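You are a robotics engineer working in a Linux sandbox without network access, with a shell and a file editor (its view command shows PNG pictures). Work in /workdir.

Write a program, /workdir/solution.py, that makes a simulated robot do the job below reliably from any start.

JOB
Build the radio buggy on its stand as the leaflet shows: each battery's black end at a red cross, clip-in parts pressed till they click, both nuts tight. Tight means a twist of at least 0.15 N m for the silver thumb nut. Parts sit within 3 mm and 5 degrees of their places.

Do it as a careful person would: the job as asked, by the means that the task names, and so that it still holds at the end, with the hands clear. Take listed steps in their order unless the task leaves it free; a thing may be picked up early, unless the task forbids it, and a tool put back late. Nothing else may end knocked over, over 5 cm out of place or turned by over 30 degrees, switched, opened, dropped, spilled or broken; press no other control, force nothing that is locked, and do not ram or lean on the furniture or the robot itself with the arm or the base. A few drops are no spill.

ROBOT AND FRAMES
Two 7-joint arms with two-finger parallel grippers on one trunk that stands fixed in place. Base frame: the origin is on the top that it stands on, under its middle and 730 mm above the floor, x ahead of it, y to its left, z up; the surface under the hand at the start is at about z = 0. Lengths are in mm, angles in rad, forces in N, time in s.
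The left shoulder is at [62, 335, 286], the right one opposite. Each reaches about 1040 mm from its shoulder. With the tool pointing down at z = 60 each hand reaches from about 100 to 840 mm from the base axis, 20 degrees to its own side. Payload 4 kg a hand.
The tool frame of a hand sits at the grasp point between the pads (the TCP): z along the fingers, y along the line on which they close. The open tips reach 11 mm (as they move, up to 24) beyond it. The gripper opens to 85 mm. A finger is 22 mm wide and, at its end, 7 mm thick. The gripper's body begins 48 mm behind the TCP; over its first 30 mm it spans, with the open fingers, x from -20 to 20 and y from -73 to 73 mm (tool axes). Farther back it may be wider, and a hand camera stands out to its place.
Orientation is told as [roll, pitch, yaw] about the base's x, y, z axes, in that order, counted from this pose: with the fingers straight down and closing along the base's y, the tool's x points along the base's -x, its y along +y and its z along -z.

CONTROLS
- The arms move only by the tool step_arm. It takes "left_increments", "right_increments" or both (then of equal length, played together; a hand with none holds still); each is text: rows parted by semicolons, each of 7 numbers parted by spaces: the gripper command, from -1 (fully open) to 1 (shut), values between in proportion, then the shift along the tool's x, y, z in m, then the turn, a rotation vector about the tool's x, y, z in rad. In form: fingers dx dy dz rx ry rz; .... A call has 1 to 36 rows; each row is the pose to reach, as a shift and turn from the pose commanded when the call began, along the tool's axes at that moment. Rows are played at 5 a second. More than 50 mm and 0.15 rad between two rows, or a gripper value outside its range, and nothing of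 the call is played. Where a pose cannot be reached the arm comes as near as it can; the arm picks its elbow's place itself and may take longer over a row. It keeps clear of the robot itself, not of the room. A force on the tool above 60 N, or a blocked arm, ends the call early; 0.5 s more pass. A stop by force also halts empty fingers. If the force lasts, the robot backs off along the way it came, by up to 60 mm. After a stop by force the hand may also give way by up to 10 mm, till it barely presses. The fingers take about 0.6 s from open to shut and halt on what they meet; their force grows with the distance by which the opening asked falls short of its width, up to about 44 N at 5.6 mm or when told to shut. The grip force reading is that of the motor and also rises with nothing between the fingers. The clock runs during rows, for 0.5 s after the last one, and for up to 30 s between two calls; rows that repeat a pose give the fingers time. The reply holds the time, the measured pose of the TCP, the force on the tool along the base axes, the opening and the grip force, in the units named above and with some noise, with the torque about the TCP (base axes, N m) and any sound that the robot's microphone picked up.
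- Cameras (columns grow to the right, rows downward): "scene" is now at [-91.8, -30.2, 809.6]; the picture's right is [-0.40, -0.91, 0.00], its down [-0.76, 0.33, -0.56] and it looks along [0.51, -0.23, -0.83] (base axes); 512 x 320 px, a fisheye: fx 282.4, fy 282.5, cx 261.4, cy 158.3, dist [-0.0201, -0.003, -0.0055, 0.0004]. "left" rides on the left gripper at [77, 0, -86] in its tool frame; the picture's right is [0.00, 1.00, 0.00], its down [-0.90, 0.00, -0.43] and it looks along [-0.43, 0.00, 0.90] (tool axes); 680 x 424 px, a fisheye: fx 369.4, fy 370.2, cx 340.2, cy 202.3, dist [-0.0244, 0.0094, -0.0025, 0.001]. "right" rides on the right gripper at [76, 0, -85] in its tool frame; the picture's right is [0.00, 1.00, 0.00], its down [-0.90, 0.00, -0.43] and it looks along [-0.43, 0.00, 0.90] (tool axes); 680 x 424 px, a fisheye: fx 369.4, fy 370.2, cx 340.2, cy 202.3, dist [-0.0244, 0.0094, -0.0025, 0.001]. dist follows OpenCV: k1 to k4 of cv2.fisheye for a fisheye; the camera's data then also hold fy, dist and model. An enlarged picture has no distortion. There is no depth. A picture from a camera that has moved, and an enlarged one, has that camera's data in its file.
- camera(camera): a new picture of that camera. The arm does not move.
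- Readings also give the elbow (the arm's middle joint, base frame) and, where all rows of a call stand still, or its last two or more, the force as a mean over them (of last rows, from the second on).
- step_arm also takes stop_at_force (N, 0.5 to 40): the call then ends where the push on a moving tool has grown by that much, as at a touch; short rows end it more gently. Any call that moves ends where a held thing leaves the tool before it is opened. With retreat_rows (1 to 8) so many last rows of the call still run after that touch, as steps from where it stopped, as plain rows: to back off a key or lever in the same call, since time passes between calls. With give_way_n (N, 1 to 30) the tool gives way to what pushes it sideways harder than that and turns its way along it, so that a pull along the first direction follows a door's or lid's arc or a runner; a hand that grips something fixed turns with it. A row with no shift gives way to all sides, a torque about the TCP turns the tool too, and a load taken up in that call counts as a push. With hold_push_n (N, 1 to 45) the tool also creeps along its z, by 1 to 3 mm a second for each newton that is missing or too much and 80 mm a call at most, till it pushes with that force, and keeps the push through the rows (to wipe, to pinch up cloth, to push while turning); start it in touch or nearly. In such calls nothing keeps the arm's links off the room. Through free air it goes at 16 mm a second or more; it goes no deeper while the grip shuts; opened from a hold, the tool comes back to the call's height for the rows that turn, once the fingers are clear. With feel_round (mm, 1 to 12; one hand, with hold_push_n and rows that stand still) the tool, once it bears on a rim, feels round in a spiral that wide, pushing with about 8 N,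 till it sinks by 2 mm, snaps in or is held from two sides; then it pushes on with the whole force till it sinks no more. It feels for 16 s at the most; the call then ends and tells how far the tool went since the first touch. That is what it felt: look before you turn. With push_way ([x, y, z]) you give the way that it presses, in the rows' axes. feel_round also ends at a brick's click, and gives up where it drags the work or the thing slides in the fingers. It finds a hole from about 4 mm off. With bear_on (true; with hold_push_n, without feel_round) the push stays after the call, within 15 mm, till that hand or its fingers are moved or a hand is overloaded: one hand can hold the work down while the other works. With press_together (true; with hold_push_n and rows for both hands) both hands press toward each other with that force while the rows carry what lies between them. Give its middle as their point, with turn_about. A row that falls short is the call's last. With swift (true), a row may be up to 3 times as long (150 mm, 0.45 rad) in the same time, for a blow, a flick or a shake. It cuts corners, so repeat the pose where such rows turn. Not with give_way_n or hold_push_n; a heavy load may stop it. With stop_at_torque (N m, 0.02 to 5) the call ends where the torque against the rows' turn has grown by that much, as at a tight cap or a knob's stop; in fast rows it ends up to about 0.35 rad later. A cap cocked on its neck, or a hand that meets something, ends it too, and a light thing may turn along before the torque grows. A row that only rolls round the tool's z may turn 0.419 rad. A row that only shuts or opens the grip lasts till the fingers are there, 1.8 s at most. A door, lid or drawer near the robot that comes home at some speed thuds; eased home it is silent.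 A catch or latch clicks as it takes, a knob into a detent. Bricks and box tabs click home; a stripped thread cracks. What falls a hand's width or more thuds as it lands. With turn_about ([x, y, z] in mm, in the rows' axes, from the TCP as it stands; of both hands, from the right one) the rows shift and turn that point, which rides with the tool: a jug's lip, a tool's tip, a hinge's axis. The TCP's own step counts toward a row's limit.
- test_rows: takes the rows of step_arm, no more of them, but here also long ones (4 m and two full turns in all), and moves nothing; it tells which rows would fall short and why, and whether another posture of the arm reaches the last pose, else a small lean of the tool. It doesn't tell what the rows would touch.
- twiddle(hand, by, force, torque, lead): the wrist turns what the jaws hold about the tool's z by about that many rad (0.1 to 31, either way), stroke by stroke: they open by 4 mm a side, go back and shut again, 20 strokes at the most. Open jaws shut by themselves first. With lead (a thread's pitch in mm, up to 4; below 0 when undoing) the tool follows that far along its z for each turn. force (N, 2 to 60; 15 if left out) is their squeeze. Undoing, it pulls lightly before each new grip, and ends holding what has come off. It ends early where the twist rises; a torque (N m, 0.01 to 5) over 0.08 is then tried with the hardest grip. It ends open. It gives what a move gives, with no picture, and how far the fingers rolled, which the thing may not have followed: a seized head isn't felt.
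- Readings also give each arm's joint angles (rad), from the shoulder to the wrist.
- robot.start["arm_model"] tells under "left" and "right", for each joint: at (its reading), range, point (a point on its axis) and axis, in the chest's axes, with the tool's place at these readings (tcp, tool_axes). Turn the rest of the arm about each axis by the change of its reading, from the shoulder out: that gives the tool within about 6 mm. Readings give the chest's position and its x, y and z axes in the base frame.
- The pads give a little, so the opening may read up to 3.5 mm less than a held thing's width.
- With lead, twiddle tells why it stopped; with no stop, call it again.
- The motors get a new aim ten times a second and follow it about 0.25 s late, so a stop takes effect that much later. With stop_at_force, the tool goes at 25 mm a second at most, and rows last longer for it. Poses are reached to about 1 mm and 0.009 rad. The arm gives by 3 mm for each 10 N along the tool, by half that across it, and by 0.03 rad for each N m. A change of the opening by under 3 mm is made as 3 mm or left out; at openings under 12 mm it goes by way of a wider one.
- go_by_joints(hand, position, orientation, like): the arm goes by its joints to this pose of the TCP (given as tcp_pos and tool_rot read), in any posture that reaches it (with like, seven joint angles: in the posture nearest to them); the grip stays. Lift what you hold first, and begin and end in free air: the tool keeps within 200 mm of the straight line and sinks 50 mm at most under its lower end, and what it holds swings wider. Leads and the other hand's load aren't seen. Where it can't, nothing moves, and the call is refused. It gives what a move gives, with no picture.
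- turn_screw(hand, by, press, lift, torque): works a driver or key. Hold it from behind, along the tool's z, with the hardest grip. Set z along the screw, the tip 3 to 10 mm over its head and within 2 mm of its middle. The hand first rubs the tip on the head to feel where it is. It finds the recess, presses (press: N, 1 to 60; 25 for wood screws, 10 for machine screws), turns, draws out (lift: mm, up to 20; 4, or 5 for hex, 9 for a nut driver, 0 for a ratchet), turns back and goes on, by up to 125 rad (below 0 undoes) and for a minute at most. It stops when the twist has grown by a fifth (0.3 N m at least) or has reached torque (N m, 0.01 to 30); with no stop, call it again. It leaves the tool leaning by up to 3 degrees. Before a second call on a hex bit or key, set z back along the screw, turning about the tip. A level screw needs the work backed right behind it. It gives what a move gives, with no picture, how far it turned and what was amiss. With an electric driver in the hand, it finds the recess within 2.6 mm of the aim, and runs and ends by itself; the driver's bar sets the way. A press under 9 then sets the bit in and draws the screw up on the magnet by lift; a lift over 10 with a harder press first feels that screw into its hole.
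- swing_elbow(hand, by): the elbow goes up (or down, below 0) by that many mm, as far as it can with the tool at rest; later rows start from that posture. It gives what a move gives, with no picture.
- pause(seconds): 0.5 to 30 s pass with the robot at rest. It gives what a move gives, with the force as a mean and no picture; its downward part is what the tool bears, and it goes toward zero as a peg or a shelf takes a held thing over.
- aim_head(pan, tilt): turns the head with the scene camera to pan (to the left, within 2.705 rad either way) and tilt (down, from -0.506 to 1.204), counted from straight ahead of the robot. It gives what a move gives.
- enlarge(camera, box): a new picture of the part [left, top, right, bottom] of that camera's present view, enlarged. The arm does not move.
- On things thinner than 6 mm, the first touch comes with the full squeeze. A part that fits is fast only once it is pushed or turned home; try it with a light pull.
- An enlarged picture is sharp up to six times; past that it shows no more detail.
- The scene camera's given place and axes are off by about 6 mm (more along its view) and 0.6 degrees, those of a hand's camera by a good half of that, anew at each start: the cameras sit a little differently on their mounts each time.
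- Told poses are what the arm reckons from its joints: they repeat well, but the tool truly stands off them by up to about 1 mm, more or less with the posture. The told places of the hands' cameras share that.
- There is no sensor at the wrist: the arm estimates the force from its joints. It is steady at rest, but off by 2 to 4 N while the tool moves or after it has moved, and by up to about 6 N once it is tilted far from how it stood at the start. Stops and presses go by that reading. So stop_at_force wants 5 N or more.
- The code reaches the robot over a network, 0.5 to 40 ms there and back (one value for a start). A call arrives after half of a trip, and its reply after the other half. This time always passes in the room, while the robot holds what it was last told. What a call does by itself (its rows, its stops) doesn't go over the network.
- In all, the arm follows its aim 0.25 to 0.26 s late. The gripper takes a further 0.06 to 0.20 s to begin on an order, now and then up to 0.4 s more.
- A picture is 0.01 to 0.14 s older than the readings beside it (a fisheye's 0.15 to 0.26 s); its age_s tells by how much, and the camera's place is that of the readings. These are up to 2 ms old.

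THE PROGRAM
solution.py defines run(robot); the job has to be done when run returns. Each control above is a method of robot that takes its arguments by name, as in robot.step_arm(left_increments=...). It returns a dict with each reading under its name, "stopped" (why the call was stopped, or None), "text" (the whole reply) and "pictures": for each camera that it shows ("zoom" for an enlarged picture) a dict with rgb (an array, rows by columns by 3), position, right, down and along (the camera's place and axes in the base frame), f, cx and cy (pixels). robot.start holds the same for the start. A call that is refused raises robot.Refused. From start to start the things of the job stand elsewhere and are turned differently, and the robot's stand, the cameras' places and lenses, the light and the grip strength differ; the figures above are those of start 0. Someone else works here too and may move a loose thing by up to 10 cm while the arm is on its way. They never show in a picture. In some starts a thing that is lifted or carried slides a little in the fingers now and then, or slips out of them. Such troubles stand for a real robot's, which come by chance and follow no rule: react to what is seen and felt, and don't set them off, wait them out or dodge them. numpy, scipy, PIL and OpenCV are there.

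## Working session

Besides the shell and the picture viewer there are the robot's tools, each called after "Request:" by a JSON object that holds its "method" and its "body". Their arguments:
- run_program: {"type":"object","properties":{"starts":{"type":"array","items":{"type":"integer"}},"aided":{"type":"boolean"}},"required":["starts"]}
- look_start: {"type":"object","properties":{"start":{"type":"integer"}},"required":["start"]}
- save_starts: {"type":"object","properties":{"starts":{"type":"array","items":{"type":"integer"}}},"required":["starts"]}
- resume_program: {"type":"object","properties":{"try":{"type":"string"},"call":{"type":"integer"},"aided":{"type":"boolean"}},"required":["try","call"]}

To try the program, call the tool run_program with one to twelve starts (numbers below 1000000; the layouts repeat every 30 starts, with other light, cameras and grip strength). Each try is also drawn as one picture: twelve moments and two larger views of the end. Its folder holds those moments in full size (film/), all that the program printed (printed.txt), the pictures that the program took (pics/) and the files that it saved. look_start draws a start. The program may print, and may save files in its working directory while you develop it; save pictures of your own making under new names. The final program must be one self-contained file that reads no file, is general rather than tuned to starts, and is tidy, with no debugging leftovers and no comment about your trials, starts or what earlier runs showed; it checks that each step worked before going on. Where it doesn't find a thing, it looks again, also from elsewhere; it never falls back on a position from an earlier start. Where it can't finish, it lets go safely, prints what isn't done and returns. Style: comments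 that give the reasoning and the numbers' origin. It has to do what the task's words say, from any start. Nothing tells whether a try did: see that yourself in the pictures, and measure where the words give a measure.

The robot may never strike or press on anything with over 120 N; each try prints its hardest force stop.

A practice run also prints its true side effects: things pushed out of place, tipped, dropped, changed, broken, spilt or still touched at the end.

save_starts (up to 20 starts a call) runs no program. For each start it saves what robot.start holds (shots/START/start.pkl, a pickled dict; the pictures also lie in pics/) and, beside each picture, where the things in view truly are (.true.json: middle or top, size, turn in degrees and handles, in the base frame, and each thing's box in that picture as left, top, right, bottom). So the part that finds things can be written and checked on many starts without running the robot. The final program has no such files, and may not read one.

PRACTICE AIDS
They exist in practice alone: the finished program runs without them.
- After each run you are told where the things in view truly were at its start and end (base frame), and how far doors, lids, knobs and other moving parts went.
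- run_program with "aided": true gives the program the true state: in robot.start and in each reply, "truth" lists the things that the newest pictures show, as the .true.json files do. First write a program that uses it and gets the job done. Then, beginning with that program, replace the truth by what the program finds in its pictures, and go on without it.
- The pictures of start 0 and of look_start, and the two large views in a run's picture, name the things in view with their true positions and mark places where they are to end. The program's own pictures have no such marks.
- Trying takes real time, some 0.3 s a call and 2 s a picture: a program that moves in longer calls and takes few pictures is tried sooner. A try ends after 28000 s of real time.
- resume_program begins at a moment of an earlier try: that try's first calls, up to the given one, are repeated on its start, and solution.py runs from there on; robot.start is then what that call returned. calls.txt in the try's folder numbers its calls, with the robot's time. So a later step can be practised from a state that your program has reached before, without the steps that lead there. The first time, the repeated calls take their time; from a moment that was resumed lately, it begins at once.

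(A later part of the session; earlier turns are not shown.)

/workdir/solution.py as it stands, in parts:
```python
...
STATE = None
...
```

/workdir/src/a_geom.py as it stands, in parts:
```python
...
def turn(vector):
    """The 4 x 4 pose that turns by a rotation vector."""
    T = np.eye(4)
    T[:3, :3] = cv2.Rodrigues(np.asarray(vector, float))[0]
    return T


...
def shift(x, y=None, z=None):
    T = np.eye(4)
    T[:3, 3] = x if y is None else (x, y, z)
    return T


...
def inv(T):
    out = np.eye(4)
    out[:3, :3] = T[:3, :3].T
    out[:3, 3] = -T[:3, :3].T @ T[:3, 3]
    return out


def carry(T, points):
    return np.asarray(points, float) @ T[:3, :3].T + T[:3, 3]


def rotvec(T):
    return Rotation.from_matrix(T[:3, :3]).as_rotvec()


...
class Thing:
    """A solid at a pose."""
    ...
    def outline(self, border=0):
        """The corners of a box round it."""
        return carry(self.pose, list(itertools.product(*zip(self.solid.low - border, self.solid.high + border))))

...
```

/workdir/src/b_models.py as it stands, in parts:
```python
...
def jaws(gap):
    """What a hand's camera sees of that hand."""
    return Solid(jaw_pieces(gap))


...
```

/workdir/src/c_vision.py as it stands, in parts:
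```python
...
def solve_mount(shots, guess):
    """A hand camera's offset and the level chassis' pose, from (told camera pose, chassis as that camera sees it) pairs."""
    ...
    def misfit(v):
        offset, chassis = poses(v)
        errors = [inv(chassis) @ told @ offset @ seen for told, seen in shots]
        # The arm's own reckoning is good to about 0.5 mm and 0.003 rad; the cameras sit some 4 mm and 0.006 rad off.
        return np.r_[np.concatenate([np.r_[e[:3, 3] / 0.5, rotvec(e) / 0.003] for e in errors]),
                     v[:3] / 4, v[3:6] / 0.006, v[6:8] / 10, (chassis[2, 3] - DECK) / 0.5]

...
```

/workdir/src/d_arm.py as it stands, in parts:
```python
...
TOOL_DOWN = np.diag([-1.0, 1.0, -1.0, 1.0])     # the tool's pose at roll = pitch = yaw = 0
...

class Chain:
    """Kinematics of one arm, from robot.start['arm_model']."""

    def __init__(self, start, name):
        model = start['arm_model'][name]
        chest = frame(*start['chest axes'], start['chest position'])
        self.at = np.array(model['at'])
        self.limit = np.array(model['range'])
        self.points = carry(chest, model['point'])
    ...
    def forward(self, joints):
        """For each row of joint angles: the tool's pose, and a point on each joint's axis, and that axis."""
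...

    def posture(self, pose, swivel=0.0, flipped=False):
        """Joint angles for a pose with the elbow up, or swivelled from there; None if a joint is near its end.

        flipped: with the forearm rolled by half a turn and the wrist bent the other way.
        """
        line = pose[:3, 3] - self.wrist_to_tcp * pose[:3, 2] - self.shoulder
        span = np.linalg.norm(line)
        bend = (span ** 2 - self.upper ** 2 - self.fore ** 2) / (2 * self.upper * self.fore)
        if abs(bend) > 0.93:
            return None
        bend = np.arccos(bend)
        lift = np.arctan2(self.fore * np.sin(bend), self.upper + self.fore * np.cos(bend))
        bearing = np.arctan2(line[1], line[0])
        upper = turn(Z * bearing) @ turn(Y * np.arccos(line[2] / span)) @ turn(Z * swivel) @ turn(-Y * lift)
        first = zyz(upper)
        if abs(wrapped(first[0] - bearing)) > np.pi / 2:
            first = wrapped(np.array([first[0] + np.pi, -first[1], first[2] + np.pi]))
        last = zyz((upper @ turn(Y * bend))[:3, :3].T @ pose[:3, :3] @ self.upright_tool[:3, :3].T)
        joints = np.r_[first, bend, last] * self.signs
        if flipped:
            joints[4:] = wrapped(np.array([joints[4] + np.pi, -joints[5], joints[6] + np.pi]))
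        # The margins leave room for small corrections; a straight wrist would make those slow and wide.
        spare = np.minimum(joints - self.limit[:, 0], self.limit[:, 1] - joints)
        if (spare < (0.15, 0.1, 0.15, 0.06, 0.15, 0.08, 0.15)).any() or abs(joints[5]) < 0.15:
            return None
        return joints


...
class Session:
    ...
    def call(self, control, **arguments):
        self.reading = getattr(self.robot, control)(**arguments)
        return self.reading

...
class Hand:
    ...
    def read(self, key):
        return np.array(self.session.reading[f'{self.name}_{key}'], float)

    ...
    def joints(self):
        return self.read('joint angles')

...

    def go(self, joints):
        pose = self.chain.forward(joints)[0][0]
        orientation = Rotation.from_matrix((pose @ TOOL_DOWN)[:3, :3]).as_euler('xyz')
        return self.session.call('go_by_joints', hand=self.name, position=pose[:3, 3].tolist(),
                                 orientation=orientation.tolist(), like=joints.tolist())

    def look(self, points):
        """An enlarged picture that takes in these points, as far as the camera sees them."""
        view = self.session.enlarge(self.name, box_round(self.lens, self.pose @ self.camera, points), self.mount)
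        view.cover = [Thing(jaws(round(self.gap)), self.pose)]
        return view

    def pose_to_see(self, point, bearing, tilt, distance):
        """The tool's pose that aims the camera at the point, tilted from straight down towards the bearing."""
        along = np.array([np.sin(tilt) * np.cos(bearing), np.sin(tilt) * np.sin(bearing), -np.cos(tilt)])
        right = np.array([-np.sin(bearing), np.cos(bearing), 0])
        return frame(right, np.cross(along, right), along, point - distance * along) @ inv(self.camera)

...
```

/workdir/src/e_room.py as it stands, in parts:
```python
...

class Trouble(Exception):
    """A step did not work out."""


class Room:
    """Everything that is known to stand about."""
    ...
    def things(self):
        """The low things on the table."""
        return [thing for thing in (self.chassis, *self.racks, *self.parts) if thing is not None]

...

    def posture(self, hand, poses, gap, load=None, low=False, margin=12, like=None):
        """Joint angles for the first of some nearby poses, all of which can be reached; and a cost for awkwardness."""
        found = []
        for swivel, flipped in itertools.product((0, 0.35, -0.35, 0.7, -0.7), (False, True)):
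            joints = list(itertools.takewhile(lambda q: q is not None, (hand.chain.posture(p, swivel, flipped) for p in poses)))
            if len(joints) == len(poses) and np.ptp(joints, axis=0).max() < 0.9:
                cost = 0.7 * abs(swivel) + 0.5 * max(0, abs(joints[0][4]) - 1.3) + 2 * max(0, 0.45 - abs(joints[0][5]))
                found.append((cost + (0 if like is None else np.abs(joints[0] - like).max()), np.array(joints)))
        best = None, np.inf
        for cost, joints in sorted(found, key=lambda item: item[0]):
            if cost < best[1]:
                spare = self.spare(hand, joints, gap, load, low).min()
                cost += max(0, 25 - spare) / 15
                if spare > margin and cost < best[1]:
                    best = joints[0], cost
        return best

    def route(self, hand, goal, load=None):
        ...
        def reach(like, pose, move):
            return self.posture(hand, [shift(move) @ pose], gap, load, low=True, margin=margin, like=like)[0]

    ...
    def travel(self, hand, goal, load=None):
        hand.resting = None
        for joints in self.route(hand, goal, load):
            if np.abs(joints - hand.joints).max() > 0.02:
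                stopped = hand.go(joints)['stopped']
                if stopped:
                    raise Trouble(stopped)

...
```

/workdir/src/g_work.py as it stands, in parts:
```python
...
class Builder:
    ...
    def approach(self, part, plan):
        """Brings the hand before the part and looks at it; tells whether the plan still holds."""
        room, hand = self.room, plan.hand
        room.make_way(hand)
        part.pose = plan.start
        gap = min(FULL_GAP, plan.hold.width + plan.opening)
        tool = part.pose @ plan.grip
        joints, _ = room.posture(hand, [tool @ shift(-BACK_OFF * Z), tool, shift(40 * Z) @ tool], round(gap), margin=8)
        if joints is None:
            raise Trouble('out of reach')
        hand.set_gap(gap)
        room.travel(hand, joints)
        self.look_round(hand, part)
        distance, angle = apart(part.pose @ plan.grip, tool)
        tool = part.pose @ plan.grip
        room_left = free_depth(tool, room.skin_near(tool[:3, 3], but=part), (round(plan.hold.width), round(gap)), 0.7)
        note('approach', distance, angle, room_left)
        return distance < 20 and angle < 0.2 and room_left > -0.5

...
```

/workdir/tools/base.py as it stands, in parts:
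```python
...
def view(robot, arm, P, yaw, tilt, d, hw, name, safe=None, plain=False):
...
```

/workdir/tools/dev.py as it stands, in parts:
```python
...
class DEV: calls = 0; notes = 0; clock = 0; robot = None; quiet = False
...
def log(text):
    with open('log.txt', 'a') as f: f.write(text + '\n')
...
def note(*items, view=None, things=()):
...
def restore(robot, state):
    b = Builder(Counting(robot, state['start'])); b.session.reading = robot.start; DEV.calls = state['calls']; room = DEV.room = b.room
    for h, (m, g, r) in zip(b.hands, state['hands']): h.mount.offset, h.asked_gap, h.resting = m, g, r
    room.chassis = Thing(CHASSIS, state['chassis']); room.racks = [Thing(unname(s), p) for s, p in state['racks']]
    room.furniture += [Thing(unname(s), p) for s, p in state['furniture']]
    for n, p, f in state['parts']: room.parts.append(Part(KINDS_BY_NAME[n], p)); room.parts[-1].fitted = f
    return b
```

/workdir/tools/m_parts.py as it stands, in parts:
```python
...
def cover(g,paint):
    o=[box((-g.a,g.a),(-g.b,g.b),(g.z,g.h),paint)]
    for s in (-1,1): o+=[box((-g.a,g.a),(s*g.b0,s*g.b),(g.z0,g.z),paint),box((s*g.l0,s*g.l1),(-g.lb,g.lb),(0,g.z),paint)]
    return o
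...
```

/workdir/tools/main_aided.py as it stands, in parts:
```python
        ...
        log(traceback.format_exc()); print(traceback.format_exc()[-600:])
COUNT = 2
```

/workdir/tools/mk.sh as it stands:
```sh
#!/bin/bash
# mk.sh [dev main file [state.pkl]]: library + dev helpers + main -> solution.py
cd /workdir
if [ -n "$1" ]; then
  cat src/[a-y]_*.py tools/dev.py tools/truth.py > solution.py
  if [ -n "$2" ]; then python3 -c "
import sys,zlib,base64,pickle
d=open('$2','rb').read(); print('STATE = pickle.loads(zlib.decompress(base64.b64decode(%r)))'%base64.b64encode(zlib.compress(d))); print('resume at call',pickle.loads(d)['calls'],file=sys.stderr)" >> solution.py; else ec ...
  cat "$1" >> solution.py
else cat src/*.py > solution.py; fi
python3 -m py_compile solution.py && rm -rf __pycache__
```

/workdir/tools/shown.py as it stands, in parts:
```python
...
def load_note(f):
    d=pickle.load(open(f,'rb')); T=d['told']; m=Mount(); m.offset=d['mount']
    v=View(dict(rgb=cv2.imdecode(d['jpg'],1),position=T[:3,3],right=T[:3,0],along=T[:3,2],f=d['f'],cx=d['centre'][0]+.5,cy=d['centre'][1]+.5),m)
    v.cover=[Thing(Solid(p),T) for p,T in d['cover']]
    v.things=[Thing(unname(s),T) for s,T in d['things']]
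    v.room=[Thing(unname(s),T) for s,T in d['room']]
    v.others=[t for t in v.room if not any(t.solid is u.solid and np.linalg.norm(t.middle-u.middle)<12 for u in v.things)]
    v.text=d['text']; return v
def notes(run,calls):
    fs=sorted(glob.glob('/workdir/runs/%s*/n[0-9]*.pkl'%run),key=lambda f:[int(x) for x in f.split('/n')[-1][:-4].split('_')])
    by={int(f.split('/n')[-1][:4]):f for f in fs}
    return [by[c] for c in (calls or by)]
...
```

```bash
cd /workdir && cat runs/009_start0/log.txt | cut -c1-260; python3 tools/shown.py 009
```

```text
  12    8.6  calibrate left 0.78 [ 311.69 -152.01   33.66]
  17   25.1  calibrate left 0.84 [ 308.31 -149.24   31.71]
  19   30.5  calibrate left 0.76 [ 309.71 -151.13   32.38]
  21   33.1  calibrate left 0.77 [ 311.07 -149.64   31.8 ]
  21   33.1  mount [ 1.83 -0.68  0.94] [ 0.22 -0.    0.06] [ 310.23 -149.91   32.04] [ -0.    -0.   -90.06]
  24   45.8  calibrate right 0.75 [ 312.21 -152.77   21.9 ]
  26   52.9  calibrate right 0.79 [ 313.56 -147.32   33.12]
  28   64.9  calibrate right 0.72 [ 308.36 -149.61   32.07]
  30   72.2  calibrate right 0.76 [ 309.34 -149.18   32.2 ]
  30   72.2  mount [ 4.54  1.47 -9.7 ] [ 0.13 -0.33  0.06] [ 309.02 -149.43   31.84] [ -0.    -0.   -90.03]
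CHECKPOINT 0 call 31 cpu 3
  31   73.5  plan motor right 0.21 False 0.26 0.26
  34   97.1  look motor 0.98 [-1.82  0.    0.01] [-0.07 -0.02  0.45]
  34   97.1  approach 1.77 0.01 0.29
  40  105.0  grasp 34.00 33.70 [ 0.61  0.15 -0.96] [ 1.1 -2.8  0.3]
  42  106.2  in hand 0.98 [-0.03  0.56  0.08] [-0.43  1.52 -1.05]
  46  112.2  in hand 0.98 [ 0.38 -0.79  0.12] [-0.49 -0.23 -0.56]
  50  117.2  plan motor right 3.31 True 1.05 0.52
  54  130.7  look motor 0.95 [ 0.49  1.6  -0.12] [-0.01 -0.11 -0.37]
  54  130.7  approach 1.59 0.01 -0.26
  60  138.6  grasp 34.00 33.70 [-0.06 -0.38 -0.33] [0.6 0.1 2. ]
  62  139.8  in hand 0.94 [0.7  0.84 0.43] [0.01 0.83 0.49]
Traceback (most recent call last):
  File "solution.py", line 1462, in run
    plan, tool = b.bring(part, step)
                 ~~~~~~~^^^^^^^^^^^^
  File "solution.py", line 1347, in bring
    return plan, self.put_in(part, plan, step)
                 ~~~~~~~~~~~^^^^^^^^^^^^^^^^^^
  File "solution.py", line 1329, in put_in
    self.carry_over(part, plan, step.entry + 22 - step.let_go)
    ~~~~~~~~~~~~~~~^^^^^^^^^^^^^^^^^^^^^^^^^^^^^^^^^^^^^^^^^^^
  File "solution.py", line 1291, in carry_over
    raise Trouble('out of reach')
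<run_path>.Trouble: out of reach
```

View /workdir/view/a.png

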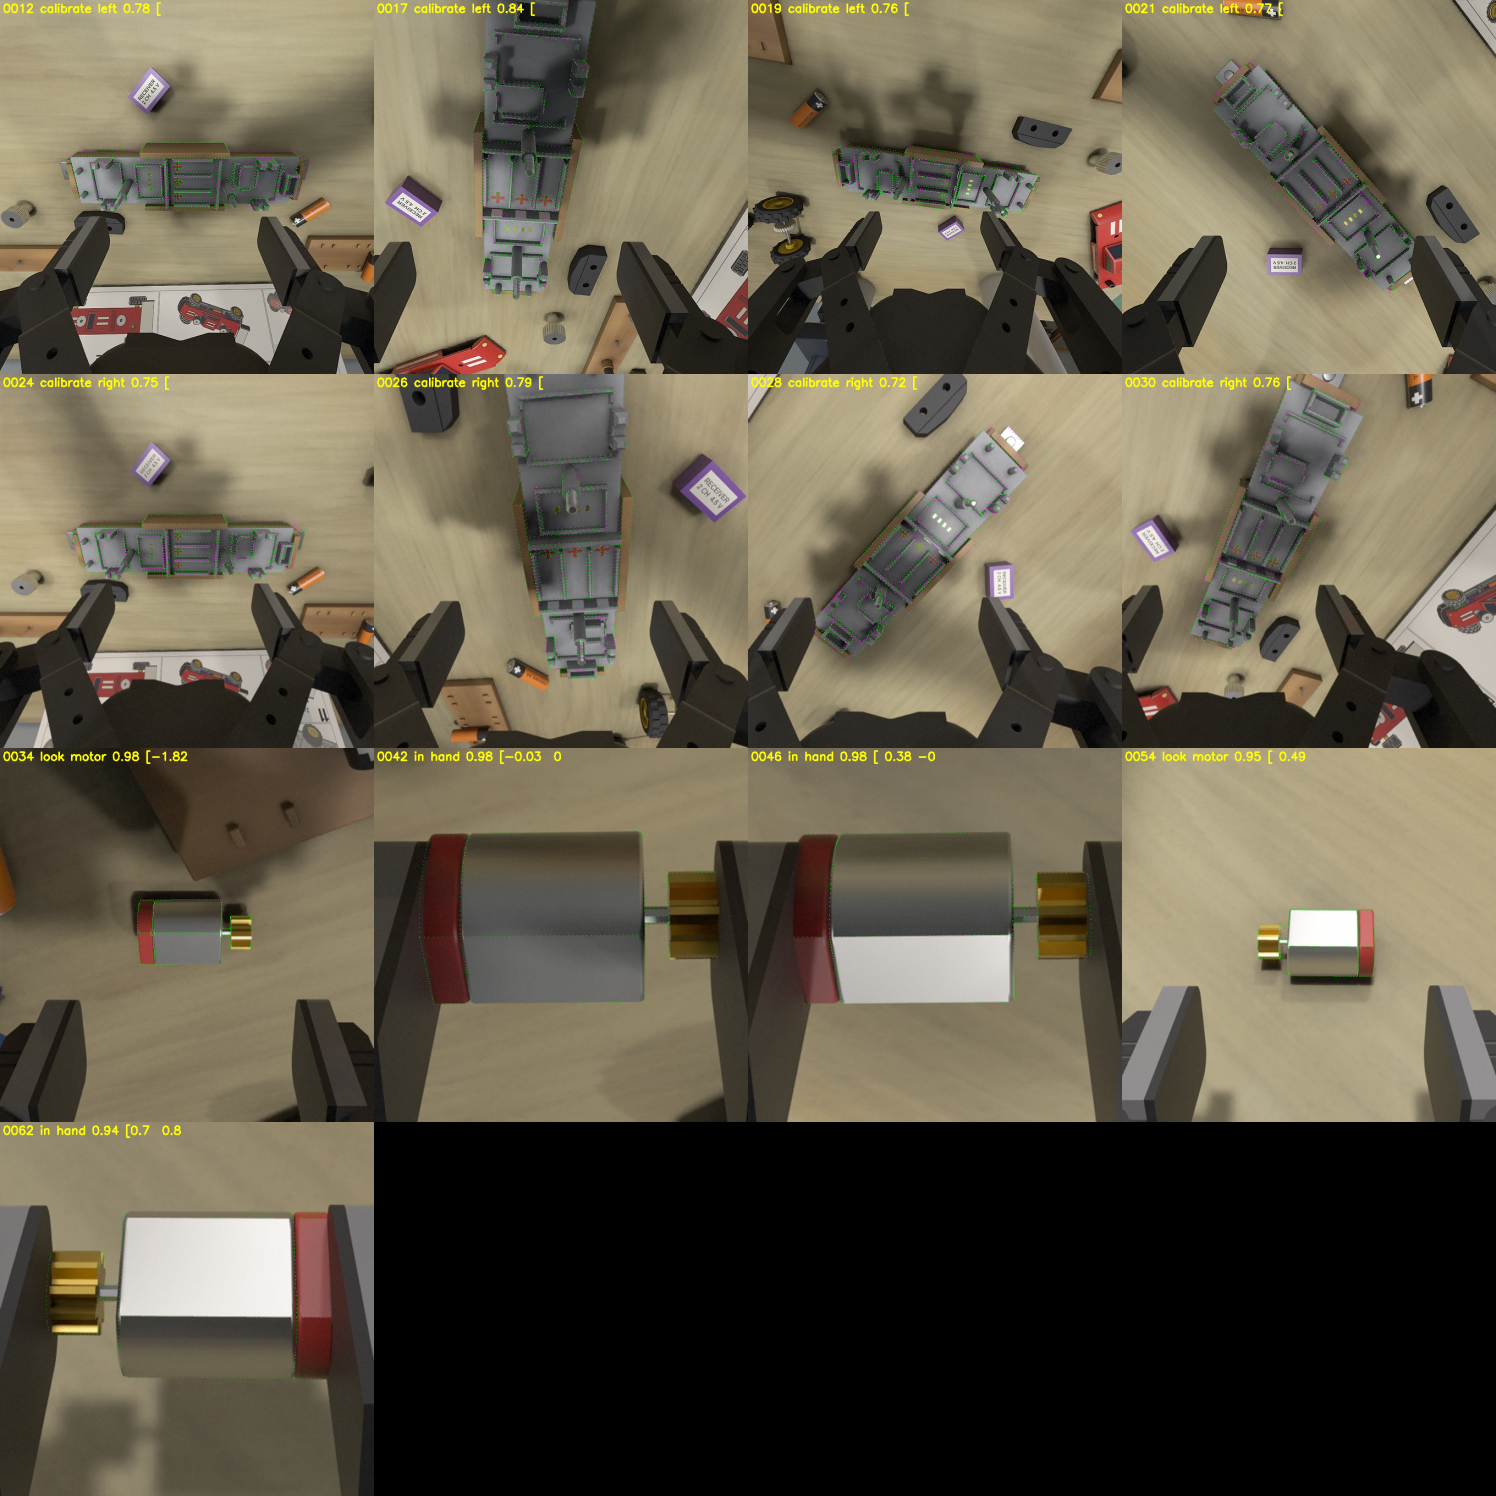

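```bash
cd /workdir && python3 - <<'E'
import sys
exec(open('/workdir/tools/shown.py').read())
for f in notes('009',[34,42,46,54,62]):
    v=load_note(f); T=inv(v.cover[0].pose)@v.told; print(T[:3,3],np.degrees(rotvec(T)), v.f, v.centre, 'part in cam', (inv(v.pose)@v.things[0].pose)[:3,3], 'in tool',carry(inv(v.cover[0].pose),v.things[0].middle))
E
cat runs/009_start0/calls.txt | sed -n 28,64p | tr '\n' ';'
```

```text
[ 75.37  -0.23 -84.5 ] [-20.12 -19.92  88.41] 1094.2 [368.5 343.7] part in cam [ -6.63  -1.62 186.21] in tool [-0.13  1.33 74.97]
[ 75.55  -0.16 -84.35] [-20.16 -20.05  88.43] 2111.0 [416.7 -32.7] part in cam [ -7.55  22.08 137.51] in tool [-0.61  0.43 20.81]
[ 75.79  -0.68 -84.2 ] [-19.97 -20.15  88.41] 2099.4 [407.4 -30.7] part in cam [ -7.47  22.11 137.47] in tool [-0.23 -0.36 20.93]
[ 76.01   0.45 -84.49] [-20.   -19.8   88.39] 1172.6 [377.1 310.8] part in cam [  0.32   7.03 192.76] in tool [-9.72  0.23 77.51]
[ 76.31   0.59 -84.47] [-19.95 -19.82  88.39] 2108.1 [392.6 -50.6] part in cam [  1.18  24.3  141.47] in tool [-3.11  1.3  23.77]
28 64.9 s enlarge;29 72.2 s go_by_joints;30 72.2 s enlarge;31 73.5 s pause;32 91.0 s step_arm;33 97.1 s go_by_joints;34 97.1 s enlarge;35 98.4 s step_arm;36 100.3 s step_arm;37 101.4 s step_arm;38 102.6 s step_arm;39 103.7 s step_arm;40 105.0 s step_arm;41 106.2 s step_arm;42 106.2 s enlarge;43 107.6 s go_by_joints;44 111.1 s go_by_joints;45 112.2 s go_by_joints;46 112.2 s enlarge;47 113.2 s step_arm;48 114.6 s step_arm;49 115.7 s step_arm;50 117.2 s step_arm;51 120.4 s step_arm;52 129.8 s go_by_joints;53 130.7 s go_by_joints;54 130.7 s enlarge;55 132.0 s step_arm;56 133.9 s step_arm;57 135.0 s step_arm;58 136.2 s step_arm;59 137.3 s step_arm;60 138.6 s step_arm;61 139.8 s step_arm;62 139.8 s enlarge;
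```

```bash
cd /workdir && cat > tools/probe.py <<'E'
def run(robot):
    b = restore(robot, STATE); hand = b.hands[1]; room = b.room
    np.set_printoptions(precision=3)
    for bearing, tilt in ((0, .45), (1.5, .45), (2.8, .9)):
        pose = hand.pose_to_see(room.chassis.middle, bearing, tilt, 220)
        room.travel(hand, room.posture(hand, [pose], 85, low=True)[0])
        for k in range(4):
            v = hand.look(room.chassis.outline())
            r = b.session.robot.last
            T = inv(hand.told_camera) @ inv(hand.pose) @ v.told
            F = inv(hand.chain.forward(hand.joints)[0][0])
            G = F @ v.told @ inv(hand.told_camera); Hh = F @ hand.pose
            log(f"{hand.read('tcp_pos')} {hand.read('tool_rot')} cam {v.told[:3,3]} {v.told[:3,2]} rel {T[:3,3]} {rotvec(T)*1000} | cam-fk {G[:3,3]} {rotvec(G)*1000} | tool-fk {Hh[:3,3]} {rotvec(Hh)*1000}")
            if k == 0: log(str({k: v for k, v in r.items() if k not in ('pictures', 'truth')})[:600]); log(str({k: v for k, v in r['pictures']['zoom'].items() if k != 'rgb'})); log(str(b.session.reading['right_tool_rot']) + str(b.session.reading['right_joint angles']))
            b.session.call('pause', seconds=0.5)
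E
tools/mk.sh tools/probe.py runs/009_start0/state_0.pkl
```

```text
resume at call 31
```

Request:
{"method": "resume_program", "body": {"try": "009_start0", "call": 31}}

```text
start 0: the program ran to its end; ended at 112 s after 27 calls; force stops 0; side effects: none; picture: runs/010_start0/film.png
truly, at the start (base frame, mm): geared rear axle middle [190.0, 74.0, 24.0], turned -95.0 degrees; plain front axle middle [224.0, 175.0, 24.0], turned -74.0 degrees; buggy body middle [208.0, -493.0, 16.0], turned 37.0 degrees; toy motor middle [392.0, 183.0, 8.0], turned -114.0 degrees; gearbox cover middle [401.0, 287.0, 14.0], turned 111.0 degrees; axle clamp middle [540.0, 205.0, 11.0], turned -139.0 degrees; orange battery middle [449.0, 225.0, 7.0], turned -21.0 degrees; orange battery middle [454.0, 120.0, 17.0], turned -178.0 degrees; orange battery middle [368.0, 13.0, 7.0], turned -48.0 degrees; radio receiver middle [221.0, -185.0, 9.0], turned 48.0 degrees; buggy bumper middle [382.0, -263.0, 7.0], turned 176.0 degrees; silver thumb nut middle [364.0, -358.0, 14.0], turned 43.0 degrees; silver thumb nut middle [545.0, -434.0, 14.0], turned -92.0 degrees; buggy aerial middle [450.0, -445.0, 58.0], turned -90.0 degrees; buggy wing middle [509.0, -514.0, 12.0], turned 87.0 degrees; buggy leaflet middle [604.0, -147.0, 133.0], turned -88.0 degrees
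truly, at the end (base frame, mm): geared rear axle middle [190.0, 74.0, 24.0], turned -95.0 degrees; plain front axle middle [224.0, 175.0, 24.0], turned -74.0 degrees; buggy body middle [208.0, -493.0, 16.0], turned 37.0 degrees; toy motor middle [392.0, 183.0, 8.0], turned -114.0 degrees; gearbox cover middle [401.0, 287.0, 14.0], turned 111.0 degrees; axle clamp middle [540.0, 205.0, 11.0], turned -139.0 degrees; orange battery middle [449.0, 225.0, 7.0], turned -21.0 degrees; orange battery middle [454.0, 120.0, 17.0], turned -178.0 degrees; orange battery middle [368.0, 13.0, 7.0], turned -48.0 degrees; radio receiver middle [221.0, -185.0, 9.0], turned 48.0 degrees; buggy bumper middle [382.0, -263.0, 7.0], turned 176.0 degrees; silver thumb nut middle [364.0, -358.0, 14.0], turned 43.0 degrees; silver thumb nut middle [545.0, -434.0, 14.0], turned -92.0 degrees; buggy aerial middle [450.0, -445.0, 58.0], turned -90.0 degrees; buggy wing middle [509.0, -514.0, 12.0], turned 87.0 degrees; buggy chassis middle [310.0, -149.0, 54.0], turned -90.0 degrees
```

```bash
cd /workdir && cat runs/010_start0/log.txt | cut -c1-420
```

```text
[ 292.5 -152.3  145. ] [ 0.009 -0.005  0.004] cam [ 215.3 -153.   229. ] [ 0.434  0.01  -0.901] rel [-0.032 -0.166  0.159] [0.065 0.536 0.792] | cam-fk [ 0.319 -0.021 -0.142] [-1.283  0.571  0.306] | tool-fk [ 0.232 -0.022 -0.362] [-0.459  0.507 -0.179]
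{'stopped': None, 'text': '1.03 times; it has an f, cx and cy of its own', '1.03 times; it has an f, cx and cy of its own': ''}
{'position': array([ 215.3, -153. ,  229. ]), 'right': array([-0.003,  1.   ,  0.009]), 'down': array([ 0.901, -0.001,  0.434]), 'along': array([ 0.434,  0.01 , -0.901]), 'f': 380.1, 'cx': 344.1, 'cy': 330.9, 'age_s': 0.167}
[0.009, -0.005, 0.004][0.642, 0.215, -0.002, 2.238, -0.005, 0.679, 2.505]
[ 292.5 -152.3  145. ] [ 0.009 -0.005  0.004] cam [ 215.3 -153.   228.9] [ 0.433  0.01  -0.901] rel [-0.033 -0.209  0.249] [0.198 0.335 0.615] | cam-fk [ 0.331 -0.038 -0.032] [-1.026  0.705  0.232] | tool-fk [ 0.232 -0.022 -0.362] [-0.459  0.507 -0.179]
[ 292.5 -152.3  145. ] [ 0.009 -0.005  0.004] cam [ 215.3 -153.   229. ] [ 0.434  0.01  -0.901] rel [-0.032 -0.166  0.159] [0.155 0.336 0.658] | cam-fk [ 0.327 -0.038 -0.135] [-1.045  0.661  0.271] | tool-fk [ 0.232 -0.022 -0.362] [-0.459  0.507 -0.179]
[ 292.5 -152.3  145. ] [ 0.009 -0.005  0.004] cam [ 215.3 -153.   229. ] [ 0.434  0.01  -0.901] rel [-0.032 -0.166  0.159] [0.155 0.436 0.658] | cam-fk [ 0.327 -0.028 -0.135] [-1.136  0.661  0.228] | tool-fk [ 0.232 -0.022 -0.362] [-0.459  0.507 -0.179]
[ 311.3 -163.8  144.2] [ 0.001 -0.012  1.51 ] cam [ 306.2 -240.3  228.2] [ 0.024  0.44  -0.898] rel [0.128 1.078 0.165] [-0.619  2.969  2.032] | cam-fk [-0.439  0.436 -0.156] [-3.021 -0.72   1.237] | tool-fk [0.658 0.052 0.204] [ 0.533 -0.097  0.677]
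{'stopped': None, 'text': '1.46 times; it has an f, cx and cy of its own', '1.46 times; it has an f, cx and cy of its own': ''}
{'position': array([ 306.2, -240.3,  228.2]), 'right': array([-0.998,  0.062,  0.004]), 'down': array([0.057, 0.896, 0.441]), 'along': array([ 0.024,  0.44 , -0.898]), 'f': 537.6, 'cx': 382.0, 'cy': 341.6, 'age_s': 0.175}
[0.001, -0.012, 1.51][0.592, 0.234, 0.026, 2.211, -0.026, 0.691, -2.178]
[ 311.3 -163.9  144.2] [ 0.001 -0.012  1.51 ] cam [ 306.2 -240.3  228.2] [ 0.023  0.44  -0.898] rel [0.134 1.168 0.209] [-0.614  3.069  1.986] | cam-fk [-0.439  0.449 -0.156] [-3.091 -0.714  1.153] | tool-fk [0.758 0.046 0.203] [ 0.533 -0.097  0.677]
[ 311.4 -163.9  144.2] [ 0.001 -0.012  1.51 ] cam [ 306.2 -240.3  228.2] [ 0.023  0.44  -0.898] rel [0.234 1.162 0.207] [-0.614  3.069  1.986] | cam-fk [-0.439  0.449 -0.156] [-3.091 -0.714  1.153] | tool-fk [ 0.752 -0.054  0.202] [ 0.533 -0.097  0.677]
[ 311.3 -163.9  144.2] [ 0.001 -0.012  1.51 ] cam [ 306.2 -240.3  228.2] [ 0.023  0.44  -0.898] rel [0.134 1.168 0.209] [-0.614  3.069  1.986] | cam-fk [-0.439  0.449 -0.156] [-3.091 -0.714  1.153] | tool-fk [0.758 0.046 0.203] [ 0.533 -0.097  0.677]
[ 365.8 -164.   127.4] [ 0.002 -0.459  2.808] cam [ 465.  -198.1  169.5] [-0.744  0.256 -0.618] rel [-0.493  1.022  0.909] [-2.654  0.965  0.64 ] | cam-fk [-1.65   0.056  0.461] [-2.51  -3.55   0.779] | tool-fk [-0.113  0.466  0.283] [-1.365 -0.895  0.615]
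{'stopped': None, 'text': '1.00 times; it has an f, cx and cy of its own', '1.00 times; it has an f, cx and cy of its own': ''}
{'position': array([ 465. , -198.1,  169.5]), 'right': array([-0.327, -0.945,  0.003]), 'down': array([-0.583,  0.204,  0.787]), 'along': array([-0.744,  0.256, -0.618]), 'f': 369.8, 'cx': 283.3, 'cy': 366.2, 'age_s': 0.186}
[0.002, -0.459, 2.808][0.258, 0.597, -0.016, 1.789, -0.269, 1.154, -0.447]
[ 365.8 -164.   127.5] [ 0.002 -0.459  2.808] cam [ 465.  -198.2  169.6] [-0.744  0.256 -0.618] rel [-0.398  1.001  0.883] [-2.421  0.71   0.836] | cam-fk [-1.645  0.12   0.374] [-2.367 -3.314 -0.935] | tool-fk [-0.157  0.467  0.193] [-1.366 -0.894 -1.385]
[ 365.8 -164.   127.5] [ 0.002 -0.459  2.808] cam [ 465.  -198.2  169.6] [-0.744  0.256 -0.618] rel [-0.398  1.001  0.883] [-2.421  0.71   0.836] | cam-fk [-1.645  0.12   0.374] [-2.367 -3.314 -0.935] | tool-fk [-0.157  0.467  0.193] [-1.366 -0.894 -1.385]
[ 365.8 -164.   127.5] [ 0.002 -0.459  2.808] cam [ 465.  -198.2  169.6] [-0.744  0.256 -0.618] rel [-0.398  1.001  0.883] [-2.421  0.71   0.836] | cam-fk [-1.645  0.12   0.374] [-2.367 -3.314 -0.935] | tool-fk [-0.157  0.467  0.193] [-1.366 -0.894 -1.385]
```

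```bash
cd /workdir && python3 - <<'E'
import sys
exec(open('/workdir/tools/shown.py').read())
for calls in ([12,17,19,21],[24,26,28,30]):
    V=[load_note(f) for f in notes('009',calls)]
    tc=inv(V[0].cover[0].pose)@V[0].told
    for name,told in (('cam',[v.told for v in V]),('tool',[v.cover[0].pose@tc for v in V])):
        shots=[(t,inv(v.pose)@v.things[0].pose) for t,v in zip(told,V)]
        off,ch=solve_mount(shots,shift(310,-150,32)@turn(-Z*np.pi/2))
        print(name,off[:3,3],np.degrees(rotvec(off)),ch[:3,3],np.degrees(rotvec(ch)))
        for t,s in shots:
            e=inv(ch)@t@off@s; print('   ',e[:3,3],rotvec(e)*1000)
E
```

```text
cam [ 1.83 -0.68  0.94] [ 0.22 -0.    0.06] [ 310.23 -149.91   32.04] [ -0.    -0.   -90.06]
    [0.29 0.44 0.09] [ 3.32 -0.01  1.09]
    [-0.56 -0.44 -0.23] [-0.97  0.77  0.72]
    [ 0.41 -0.58  0.27] [-2.62  0.42 -0.61]
    [-0.14  0.57 -0.08] [ 3.17  1.21 -1.2 ]
tool [ 1.56 -1.27  0.61] [ 0.04 -0.01 -0.01] [ 310.16 -150.14   32.08] [  0.     0.   -89.96]
    [0.35 0.49 0.42] [ 6.48 -0.61  0.52]
    [-0.57 -0.39 -0.2 ] [-0.01  1.99  0.12]
    [ 0.6  -0.67  0.03] [-0.47  0.78 -0.82]
    [-0.38  0.56 -0.17] [4.11 1.26 0.18]
cam [ 4.54  1.47 -9.69] [ 0.13 -0.33  0.06] [ 309.02 -149.43   31.84] [ -0.    -0.   -90.03]
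    [ 0.18 -0.22 -0.79] [3.46 3.82 3.1 ]
    [-0.1   0.37  0.31] [0.76 0.21 0.87]
    [ 0.05 -0.31  0.08] [-5.13 -0.32 -1.96]
    [-0.13  0.16  0.24] [-8.08  2.83 -2.01]
tool [ 4.16  2.13 -9.68] [-0.01 -0.28  0.06] [ 310.04 -149.8    31.84] [ -0.    -0.   -90.03]
    [-0.04 -0.11 -0.27] [5.92 4.65 3.6 ]
    [-0.03  0.2   0.01] [2.55 0.35 1.16]
    [ 0.04 -0.1  -0.14] [-1.91 -1.39 -1.43]
    [0.03 0.   0.24] [-5.88  4.43 -3.33]
```

```bash
cd /workdir && python3 - <<'E'
s=open('src/d_arm.py').read()
s=s.replace('''    def posture(self, pose, swivel=0.0, flipped=False):
        """Joint angles for a pose with the elbow up, or swivelled from there; None if a joint is near its end.

        flipped: with the forearm rolled by half a turn and the wrist bent the other way.
        """''','''    def posture(self, pose, swivel=0.0, flipped=False, care=1.0):
        """Joint angles for a pose with the elbow up, or swivelled from there; None if a joint is near its end.

        flipped: with the forearm rolled by half a turn and the wrist bent the other way. care: scales the margins.
        """''')
s=s.replace("if abs(bend) > 0.93:","if abs(bend) > 0.96 - 0.03 * care:")
s=s.replace("if (spare < (0.15, 0.1, 0.15, 0.06, 0.15, 0.08, 0.15)).any() or abs(joints[5]) < 0.15:","if (spare / care < (0.15, 0.1, 0.15, 0.06, 0.15, 0.08, 0.15)).any() or abs(joints[5]) < 0.15 * care:")
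s=s.replace('''        view.cover = [Thing(jaws(round(self.gap)), self.pose)]
''','''        # The camera's told pose wanders by a millimetre against the tool's, though the two are bolted together.
        view.told = self.pose @ self.told_camera
        view.cover = [Thing(jaws(round(self.gap)), self.pose)]
''')
open('src/d_arm.py','w').write(s)
s=open('src/e_room.py').read()
s=s.replace("low=False, margin=12, like=None):","low=False, margin=12, like=None, care=1.0):")
s=s.replace("(hand.chain.posture(p, swivel, flipped) for p in poses)","(hand.chain.posture(p, swivel, flipped, care) for p in poses)")
s=s.replace("low=True, margin=margin, like=like)[0]","low=True, margin=margin, like=like, care=0.3)[0]")
open('src/e_room.py','w').write(s)
s=open('src/g_work.py').read()
s=s.replace("margin=8)","margin=6, care=0.3)")
open('src/g_work.py','w').write(s)
s=open('src/c_vision.py').read()
s=s.replace("rotvec(e) / 0.003]","rotvec(e) / 0.005]").replace("good to about 0.5 mm and 0.003 rad","good to about 0.5 mm, a fitted tilt to 0.005 rad")
open('src/c_vision.py','w').write(s)
E
sed -i 's/^COUNT = 2/COUNT = 3/' tools/main_aided.py; tools/mk.sh tools/main_aided.py
```

```text
(no output)
```

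Request:
{"method": "run_program", "body": {"starts": [0], "aided": true}}

```text
start 0: the program ran to its end; ended at 137 s after 58 calls; force stops 0; side effects: buggy motor is still touched; picture: runs/011_start0/film.png
truly, at the start (base frame, mm): geared rear axle middle [190.0, 74.0, 24.0], turned -95.0 degrees; plain front axle middle [224.0, 175.0, 24.0], turned -74.0 degrees; buggy body middle [208.0, -493.0, 16.0], turned 37.0 degrees; toy motor middle [392.0, 183.0, 8.0], turned -114.0 degrees; gearbox cover middle [401.0, 287.0, 14.0], turned 111.0 degrees; axle clamp middle [540.0, 205.0, 11.0], turned -139.0 degrees; orange battery middle [449.0, 225.0, 7.0], turned -21.0 degrees; orange battery middle [454.0, 120.0, 17.0], turned -178.0 degrees; orange battery middle [368.0, 13.0, 7.0], turned -48.0 degrees; radio receiver middle [221.0, -185.0, 9.0], turned 48.0 degrees; buggy bumper middle [382.0, -263.0, 7.0], turned 176.0 degrees; silver thumb nut middle [364.0, -358.0, 14.0], turned 43.0 degrees; silver thumb nut middle [545.0, -434.0, 14.0], turned -92.0 degrees; buggy aerial middle [450.0, -445.0, 58.0], turned -90.0 degrees; buggy wing middle [509.0, -514.0, 12.0], turned 87.0 degrees; buggy leaflet middle [604.0, -147.0, 133.0], turned -88.0 degrees
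truly, at the end (base frame, mm): geared rear axle middle [190.0, 74.0, 24.0], turned -95.0 degrees; plain front axle middle [224.0, 175.0, 24.0], turned -74.0 degrees; buggy body middle [208.0, -493.0, 16.0], turned 37.0 degrees; toy motor middle [181.0, -69.0, 48.0], turned -29.0 degrees; gearbox cover middle [401.0, 287.0, 14.0], turned 111.0 degrees; axle clamp middle [540.0, 205.0, 11.0], turned -139.0 degrees; orange battery middle [449.0, 225.0, 7.0], turned -21.0 degrees; orange battery middle [454.0, 120.0, 17.0], turned -178.0 degrees; orange battery middle [368.0, 13.0, 7.0], turned -48.0 degrees; radio receiver middle [221.0, -185.0, 9.0], turned 48.0 degrees; buggy bumper middle [382.0, -263.0, 7.0], turned 176.0 degrees; silver thumb nut middle [364.0, -358.0, 14.0], turned 43.0 degrees; silver thumb nut middle [545.0, -434.0, 14.0], turned -92.0 degrees; buggy aerial middle [450.0, -445.0, 58.0], turned -90.0 degrees; buggy wing middle [509.0, -514.0, 12.0], turned 87.0 degrees; buggy chassis middle [310.0, -150.0, 54.0], turned -90.0 degrees
15 parts
^^^^^^^^^^^^^^^^^^^^^^^^^^^^^^^^^^^^^^^^^^^^^^^^^^
  File "solution.py", line 742, in call
    self.reading = getattr(self.robot, control)(**arguments)
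                   ~~~~~~~~~~~~~~~~~~~~~~~~~~~~^^^^^^^^^^^^^
  File "solution.py", line 1389, in call
    r = getattr(self._r, name)(**a); DEV.calls += 1; DEV.clock = r.get('time_s', DEV.clock); self.last = r
           ~~~~~~~~~~~~^^
Refused: it found no way there; nothing moved
```

```bash
cd /workdir && cat runs/011_start0/log.txt | cut -c1-260 | tail -n +10
```

```text
  30   75.4  mount [ 3.46  1.88 -9.73] [ 0.07 -0.22 -0.08] [ 309.85 -150.11   31.86] [  0.     0.   -89.74]
CHECKPOINT 0 call 31 cpu 3
  31   76.7  plan motor right 0.21 False 0.26 0.26
  34   99.7  look motor 0.98 [0.19 0.44 0.03] [-0.06 -0.02  0.27]
  34   99.7  approach 0.52 0.00 0.30
  37  104.0  grasp 34.00 33.70 [0.02 0.21 0.04] [ 0.8 -1.  -1.2]
  39  105.1  in hand 0.98 [-1.26  0.25  1.13] [-0.02  0.11 -0.27]
  43  111.1  in hand 0.98 [-0.11  0.05  0.15] [-0.22 -0.31 -0.27]
  47  116.1  plan motor right 3.19 True 1.05 0.52
  51  129.7  look motor 0.95 [ 0.67  0.52 -0.03] [-0.04 -0.11 -0.55]
  51  129.7  approach 0.82 0.01 -0.09
  55  135.2  grasp 34.00 33.70 [-0.22  0.26  0.18] [-0.2  0.7  1.3]
  57  136.3  in hand 0.95 [-0.72  0.03  0.17] [0.25 0.88 0.07]
Traceback (most recent call last):
  File "solution.py", line 1464, in run
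    plan, tool = b.bring(part, step)
                 ~~~~~~~^^^^^^^^^^^^
  File "solution.py", line 1349, in bring
    return plan, self.put_in(part, plan, step)
                 ~~~~~~~~~~~^^^^^^^^^^^^^^^^^^
  File "solution.py", line 1331, in put_in
    self.carry_over(part, plan, step.entry + 22 - step.let_go)
    ~~~~~~~~~~~~~~~^^^^^^^^^^^^^^^^^^^^^^^^^^^^^^^^^^^^^^^^^^^
  File "solution.py", line 1294, in carry_over
    self.room.travel(hand, joints, load)
    ~~~~~~~~~~~~~~~~^^^^^^^^^^^^^^^^^^^^
  File "solution.py", line 976, in travel
    stopped = hand.go(joints)['stopped']
              ~~~~~~~^^^^^^^^
  File "solution.py", line 820, in go
    return self.session.call('go_by_joints', hand=self.name, position=pose[:3, 3].tolist(),
           ~~~~~~~~~~~~~~~~~^^^^^^^^^^^^^^^^^^^^^^^^^^^^^^^^^^^^^^^^^^^^^^^^^^^^^^^^^^^^^^^
  File "solution.py", line 742, in call
    self.reading = getattr(self.robot, control)(**arguments)
                   ~~~~~~~~~~~~~~~~~~~~~~~~~~~~^^^^^^^^^^^^^
  File "solution.py", line 1389, in call
    r = getattr(self._r, name)(**a); DEV.calls += 1; DEV.clock = r.get('time_s', DEV.clock); self.last = r
Refused: it found no way there; nothing moved
```

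```bash
cd /workdir && python3 - <<'E'
s=open('tools/dev.py').read()
s=s.replace('''            r = getattr(self._r, name)(**a); DEV.calls += 1;''','''            try: r = getattr(self._r, name)(**a)
            except self.Refused as e:
                h = a.get('hand', 'left'); log('REFUSED %s %s %s from %s %s' % (name, e, {k: np.round(v, 2) if isinstance(v, list) else str(v)[:80] for k, v in a.items()}, DEV.room.hands[0].session.reading[h + '_tcp_pos'], DEV.room.hands[0].session.reading[h + '_joint angles'])); DEV.calls += 1; raise
            DEV.calls += 1;''')
open('tools/dev.py','w').write(s)
s=open('src/d_arm.py').read()
a=s.index("    def go(self, joints):"); b=s.index("    def look(self, points):")
s=s[:a]+'''    def go(self, joints, splits=2):
        """Moves all joints evenly to these angles. The robot refuses ways that bulge, so those are taken by halves."""
        pose = self.chain.forward(joints)[0][0]
        orientation = Rotation.from_matrix((pose @ TOOL_DOWN)[:3, :3]).as_euler('xyz')
        try:
            reply = self.session.call('go_by_joints', hand=self.name, position=pose[:3, 3].tolist(),
                                      orientation=orientation.tolist(), like=joints.tolist())
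        except self.session.robot.Refused as refusal:
            if not splits:
                raise Trouble(refusal) from None
            self.go((self.joints + joints) / 2, splits - 1)
            self.go(joints, splits - 1)
        else:
            note('went', self.name, np.abs(self.joints - joints).max(), self.pose[:3, 3])
            if reply['stopped']:
                raise Trouble(reply['stopped'])

'''+s[b:]
s=s.replace('''class Chain:''','''class Trouble(Exception):
    """A step did not work out."""


class Chain:''')
open('src/d_arm.py','w').write(s)
s=open('src/e_room.py').read()
s=s.replace('''class Trouble(Exception):
    """A step did not work out."""


''','')
s=s.replace('''                stopped = hand.go(joints)['stopped']
                if stopped:
                    raise Trouble(stopped)
''','''                hand.go(joints)
''')
open('src/e_room.py','w').write(s)
E
tools/mk.sh tools/main_aided.py runs/011_start0/state_0.pkl; tail -3 runs/011_start0/calls.txt
```

```text
55 135.2 s step_arm
56 136.3 s step_arm
57 136.3 s enlargeresume at call 31
```

Request:
{"method": "resume_program", "body": {"try": "011_start0", "call": 31, "aided": true}}

```text
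start 0: the program ran to its end; ended at 189 s after 62 calls; force stops 0; side effects: buggy rear is still touched; picture: runs/012_start0/film.png
truly, at the start (base frame, mm): geared rear axle middle [190.0, 74.0, 24.0], turned -95.0 degrees; plain front axle middle [224.0, 175.0, 24.0], turned -74.0 degrees; buggy body middle [208.0, -493.0, 16.0], turned 37.0 degrees; toy motor middle [392.0, 183.0, 8.0], turned -114.0 degrees; gearbox cover middle [401.0, 287.0, 14.0], turned 111.0 degrees; axle clamp middle [540.0, 205.0, 11.0], turned -139.0 degrees; orange battery middle [449.0, 225.0, 7.0], turned -21.0 degrees; orange battery middle [454.0, 120.0, 17.0], turned -178.0 degrees; orange battery middle [368.0, 13.0, 7.0], turned -48.0 degrees; radio receiver middle [221.0, -185.0, 9.0], turned 48.0 degrees; buggy bumper middle [382.0, -263.0, 7.0], turned 176.0 degrees; silver thumb nut middle [364.0, -358.0, 14.0], turned 43.0 degrees; silver thumb nut middle [545.0, -434.0, 14.0], turned -92.0 degrees; buggy aerial middle [450.0, -445.0, 58.0], turned -90.0 degrees; buggy wing middle [509.0, -514.0, 12.0], turned 87.0 degrees; buggy leaflet middle [604.0, -147.0, 133.0], turned -88.0 degrees
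truly, at the end (base frame, mm): geared rear axle middle [190.0, 74.0, 24.0], turned -95.0 degrees; plain front axle middle [224.0, 175.0, 24.0], turned -74.0 degrees; buggy body middle [208.0, -493.0, 16.0], turned 37.0 degrees; toy motor middle [308.0, -84.0, 46.0], turned -89.0 degrees; gearbox cover middle [401.0, 287.0, 14.0], turned 111.0 degrees; axle clamp middle [540.0, 205.0, 11.0], turned -139.0 degrees; orange battery middle [449.0, 225.0, 7.0], turned -21.0 degrees; orange battery middle [454.0, 120.0, 17.0], turned -178.0 degrees; orange battery middle [368.0, 13.0, 7.0], turned -48.0 degrees; radio receiver middle [221.0, -185.0, 9.0], turned 48.0 degrees; buggy bumper middle [382.0, -263.0, 7.0], turned 176.0 degrees; silver thumb nut middle [364.0, -358.0, 14.0], turned 43.0 degrees; silver thumb nut middle [545.0, -434.0, 14.0], turned -92.0 degrees; buggy aerial middle [450.0, -445.0, 58.0], turned -90.0 degrees; buggy wing middle [509.0, -514.0, 12.0], turned 87.0 degrees; buggy chassis middle [310.0, -150.0, 54.0], turned -90.0 degrees
Traceback (most recent call last):
  File "solution.py", line 1476, in run
    plan, tool = b.bring(part, step)
                 ~~~~~~~^^^^^^^^^^^^
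  File "solution.py", line 1356, in bring
    self.grasp(part, plan)
    ~~~~~~~~~~^^^^^^^^^^^^
  File "solution.py", line 1277, in grasp
    raise Trouble(f'the fingers missed the {part.kind.name}')
<run_path>.Trouble: the fingers missed the rear axle
```

```bash
cd /workdir && cat runs/012_start0/log.txt | cut -c1-360
```

```text
  31    0.0  plan motor right 0.21 False 0.26 0.26
  33  100.1  went right 0.01 [408.8 176.2  80.3]
  34  100.1  look motor 0.97 [-0.42 -0.13 -0.07] [-0.06 -0.04  0.58]
  34  100.1  approach 0.39 0.01 0.21
  40  107.8  grasp 34.00 33.70 [ 0.55 -0.16  0.21] [ 1.3 -1.5 -1.4]
  42  108.9  in hand 0.97 [-0.83 -0.09  0.76] [ 0.08  0.14 -0.22]
  43  110.3  went right 0.01 [395.4 182.6  92.7]
  44  113.8  went right 0.02 [182.1 -64.4  92. ]
  45  114.9  went right 0.03 [183.3 -64.1  52.2]
  46  114.9  in hand 0.98 [-0.15  0.03  0.21] [-0.06 -0.3  -0.21]
  50  120.2  plan motor right 3.19 True 1.05 0.52
  52  132.9  went right 0.00 [222.8 -25.1  85.1]
  53  133.8  went right 0.01 [224.8 -24.5  54.1]
  54  133.8  look motor 0.95 [ 0.05 -0.23 -0.02] [-0.02 -0.11 -0.08]
  54  133.8  approach 0.24 0.00 -0.06
  60  141.7  grasp 34.00 33.70 [0.41 0.27 0.29] [-0.3  0.7 -0.2]
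  62  142.9  in hand 0.94 [-0.62  0.16  0.34] [0.13 0.91 0.13]
REFUSED go_by_joints it found no way there; nothing moved {'hand': 'right', 'position': array([307.34, -98.88,  88.03]), 'orientation': array([-0.  , -0.54,  1.58]), 'like': array([ 0.28,  0.47, -0.  ,  2.45, -1.47,  0.52, -0.42])} from [192.5, -58.1, 63.0] [0.74, 1.166, -0.412, 1.389, 0.086, 1.656, 2.763]
  64  148.5  went right 0.02 [168.3  10.8 103. ]
  65  154.6  went right 0.01 [307.1 -99.2  88. ]
  67  155.6  in hand 0.93 [ 0.16 -0.1  -0.44] [ 0.36 -1.17  0.08]
  67  155.6  line up 0.86 [-0.12  0.74  0.53] [ 0.3  -0.65 11.22] [ 0.14  1.17 -0.24]
  71  159.2  in hand 0.93 [-0.5   0.13  0.73] [-0.06 -0.07  0.11]
  71  159.2  line up 0.86 [-0.07  0.45  0.49] [-1.38 -0.34  6.83] [-0.43  0.5   0.12]
  75  162.8  in hand 0.90 [-0.22  0.04  0.11] [ 0.03 -0.64  0.03]
  75  162.8  line up 0.86 [-0.12  0.71  0.61] [-0.71 -0.38  6.45] [0.07 0.58 0.02]
  79  168.1  down [ 0.3   1.53 -0.31] [0.1 2.2 4.3] [0.29 0.06 0.1 ]
  82  171.2  placed 0.99 [0.29 0.8  1.29] [ 0.58 -1.28 -1.49]
CHECKPOINT 1 call 83 cpu 21
  83  172.4  plan rear axle right 0.02 True 0.00 0.00
  85  174.9  went right 0.00 [ 309.4 -125.5  135.8]
  86  181.1  went right 0.03 [232.2  70.7 110.9]
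  87  181.1  look rear axle 0.73 [-0.8  -0.3  -0.06] [0.01 0.15 0.28]
  87  181.1  approach 0.73 0.01 29.78
  93  189.1  grasp 13.20 20 [ 0.05 -0.08  0.56] [ 0.9 -0.9  0.9]
Traceback (most recent call last):
  File "solution.py", line 1476, in run
    plan, tool = b.bring(part, step)
                 ~~~~~~~^^^^^^^^^^^^
  File "solution.py", line 1356, in bring
    self.grasp(part, plan)
    ~~~~~~~~~~^^^^^^^^^^^^
  File "solution.py", line 1277, in grasp
    raise Trouble(f'the fingers missed the {part.kind.name}')
<run_path>.Trouble: the fingers missed the rear axle
```

```bash
cd /workdir && python3 tools/shown.py 012 67 75 82 87
```

```text
(no output)
```

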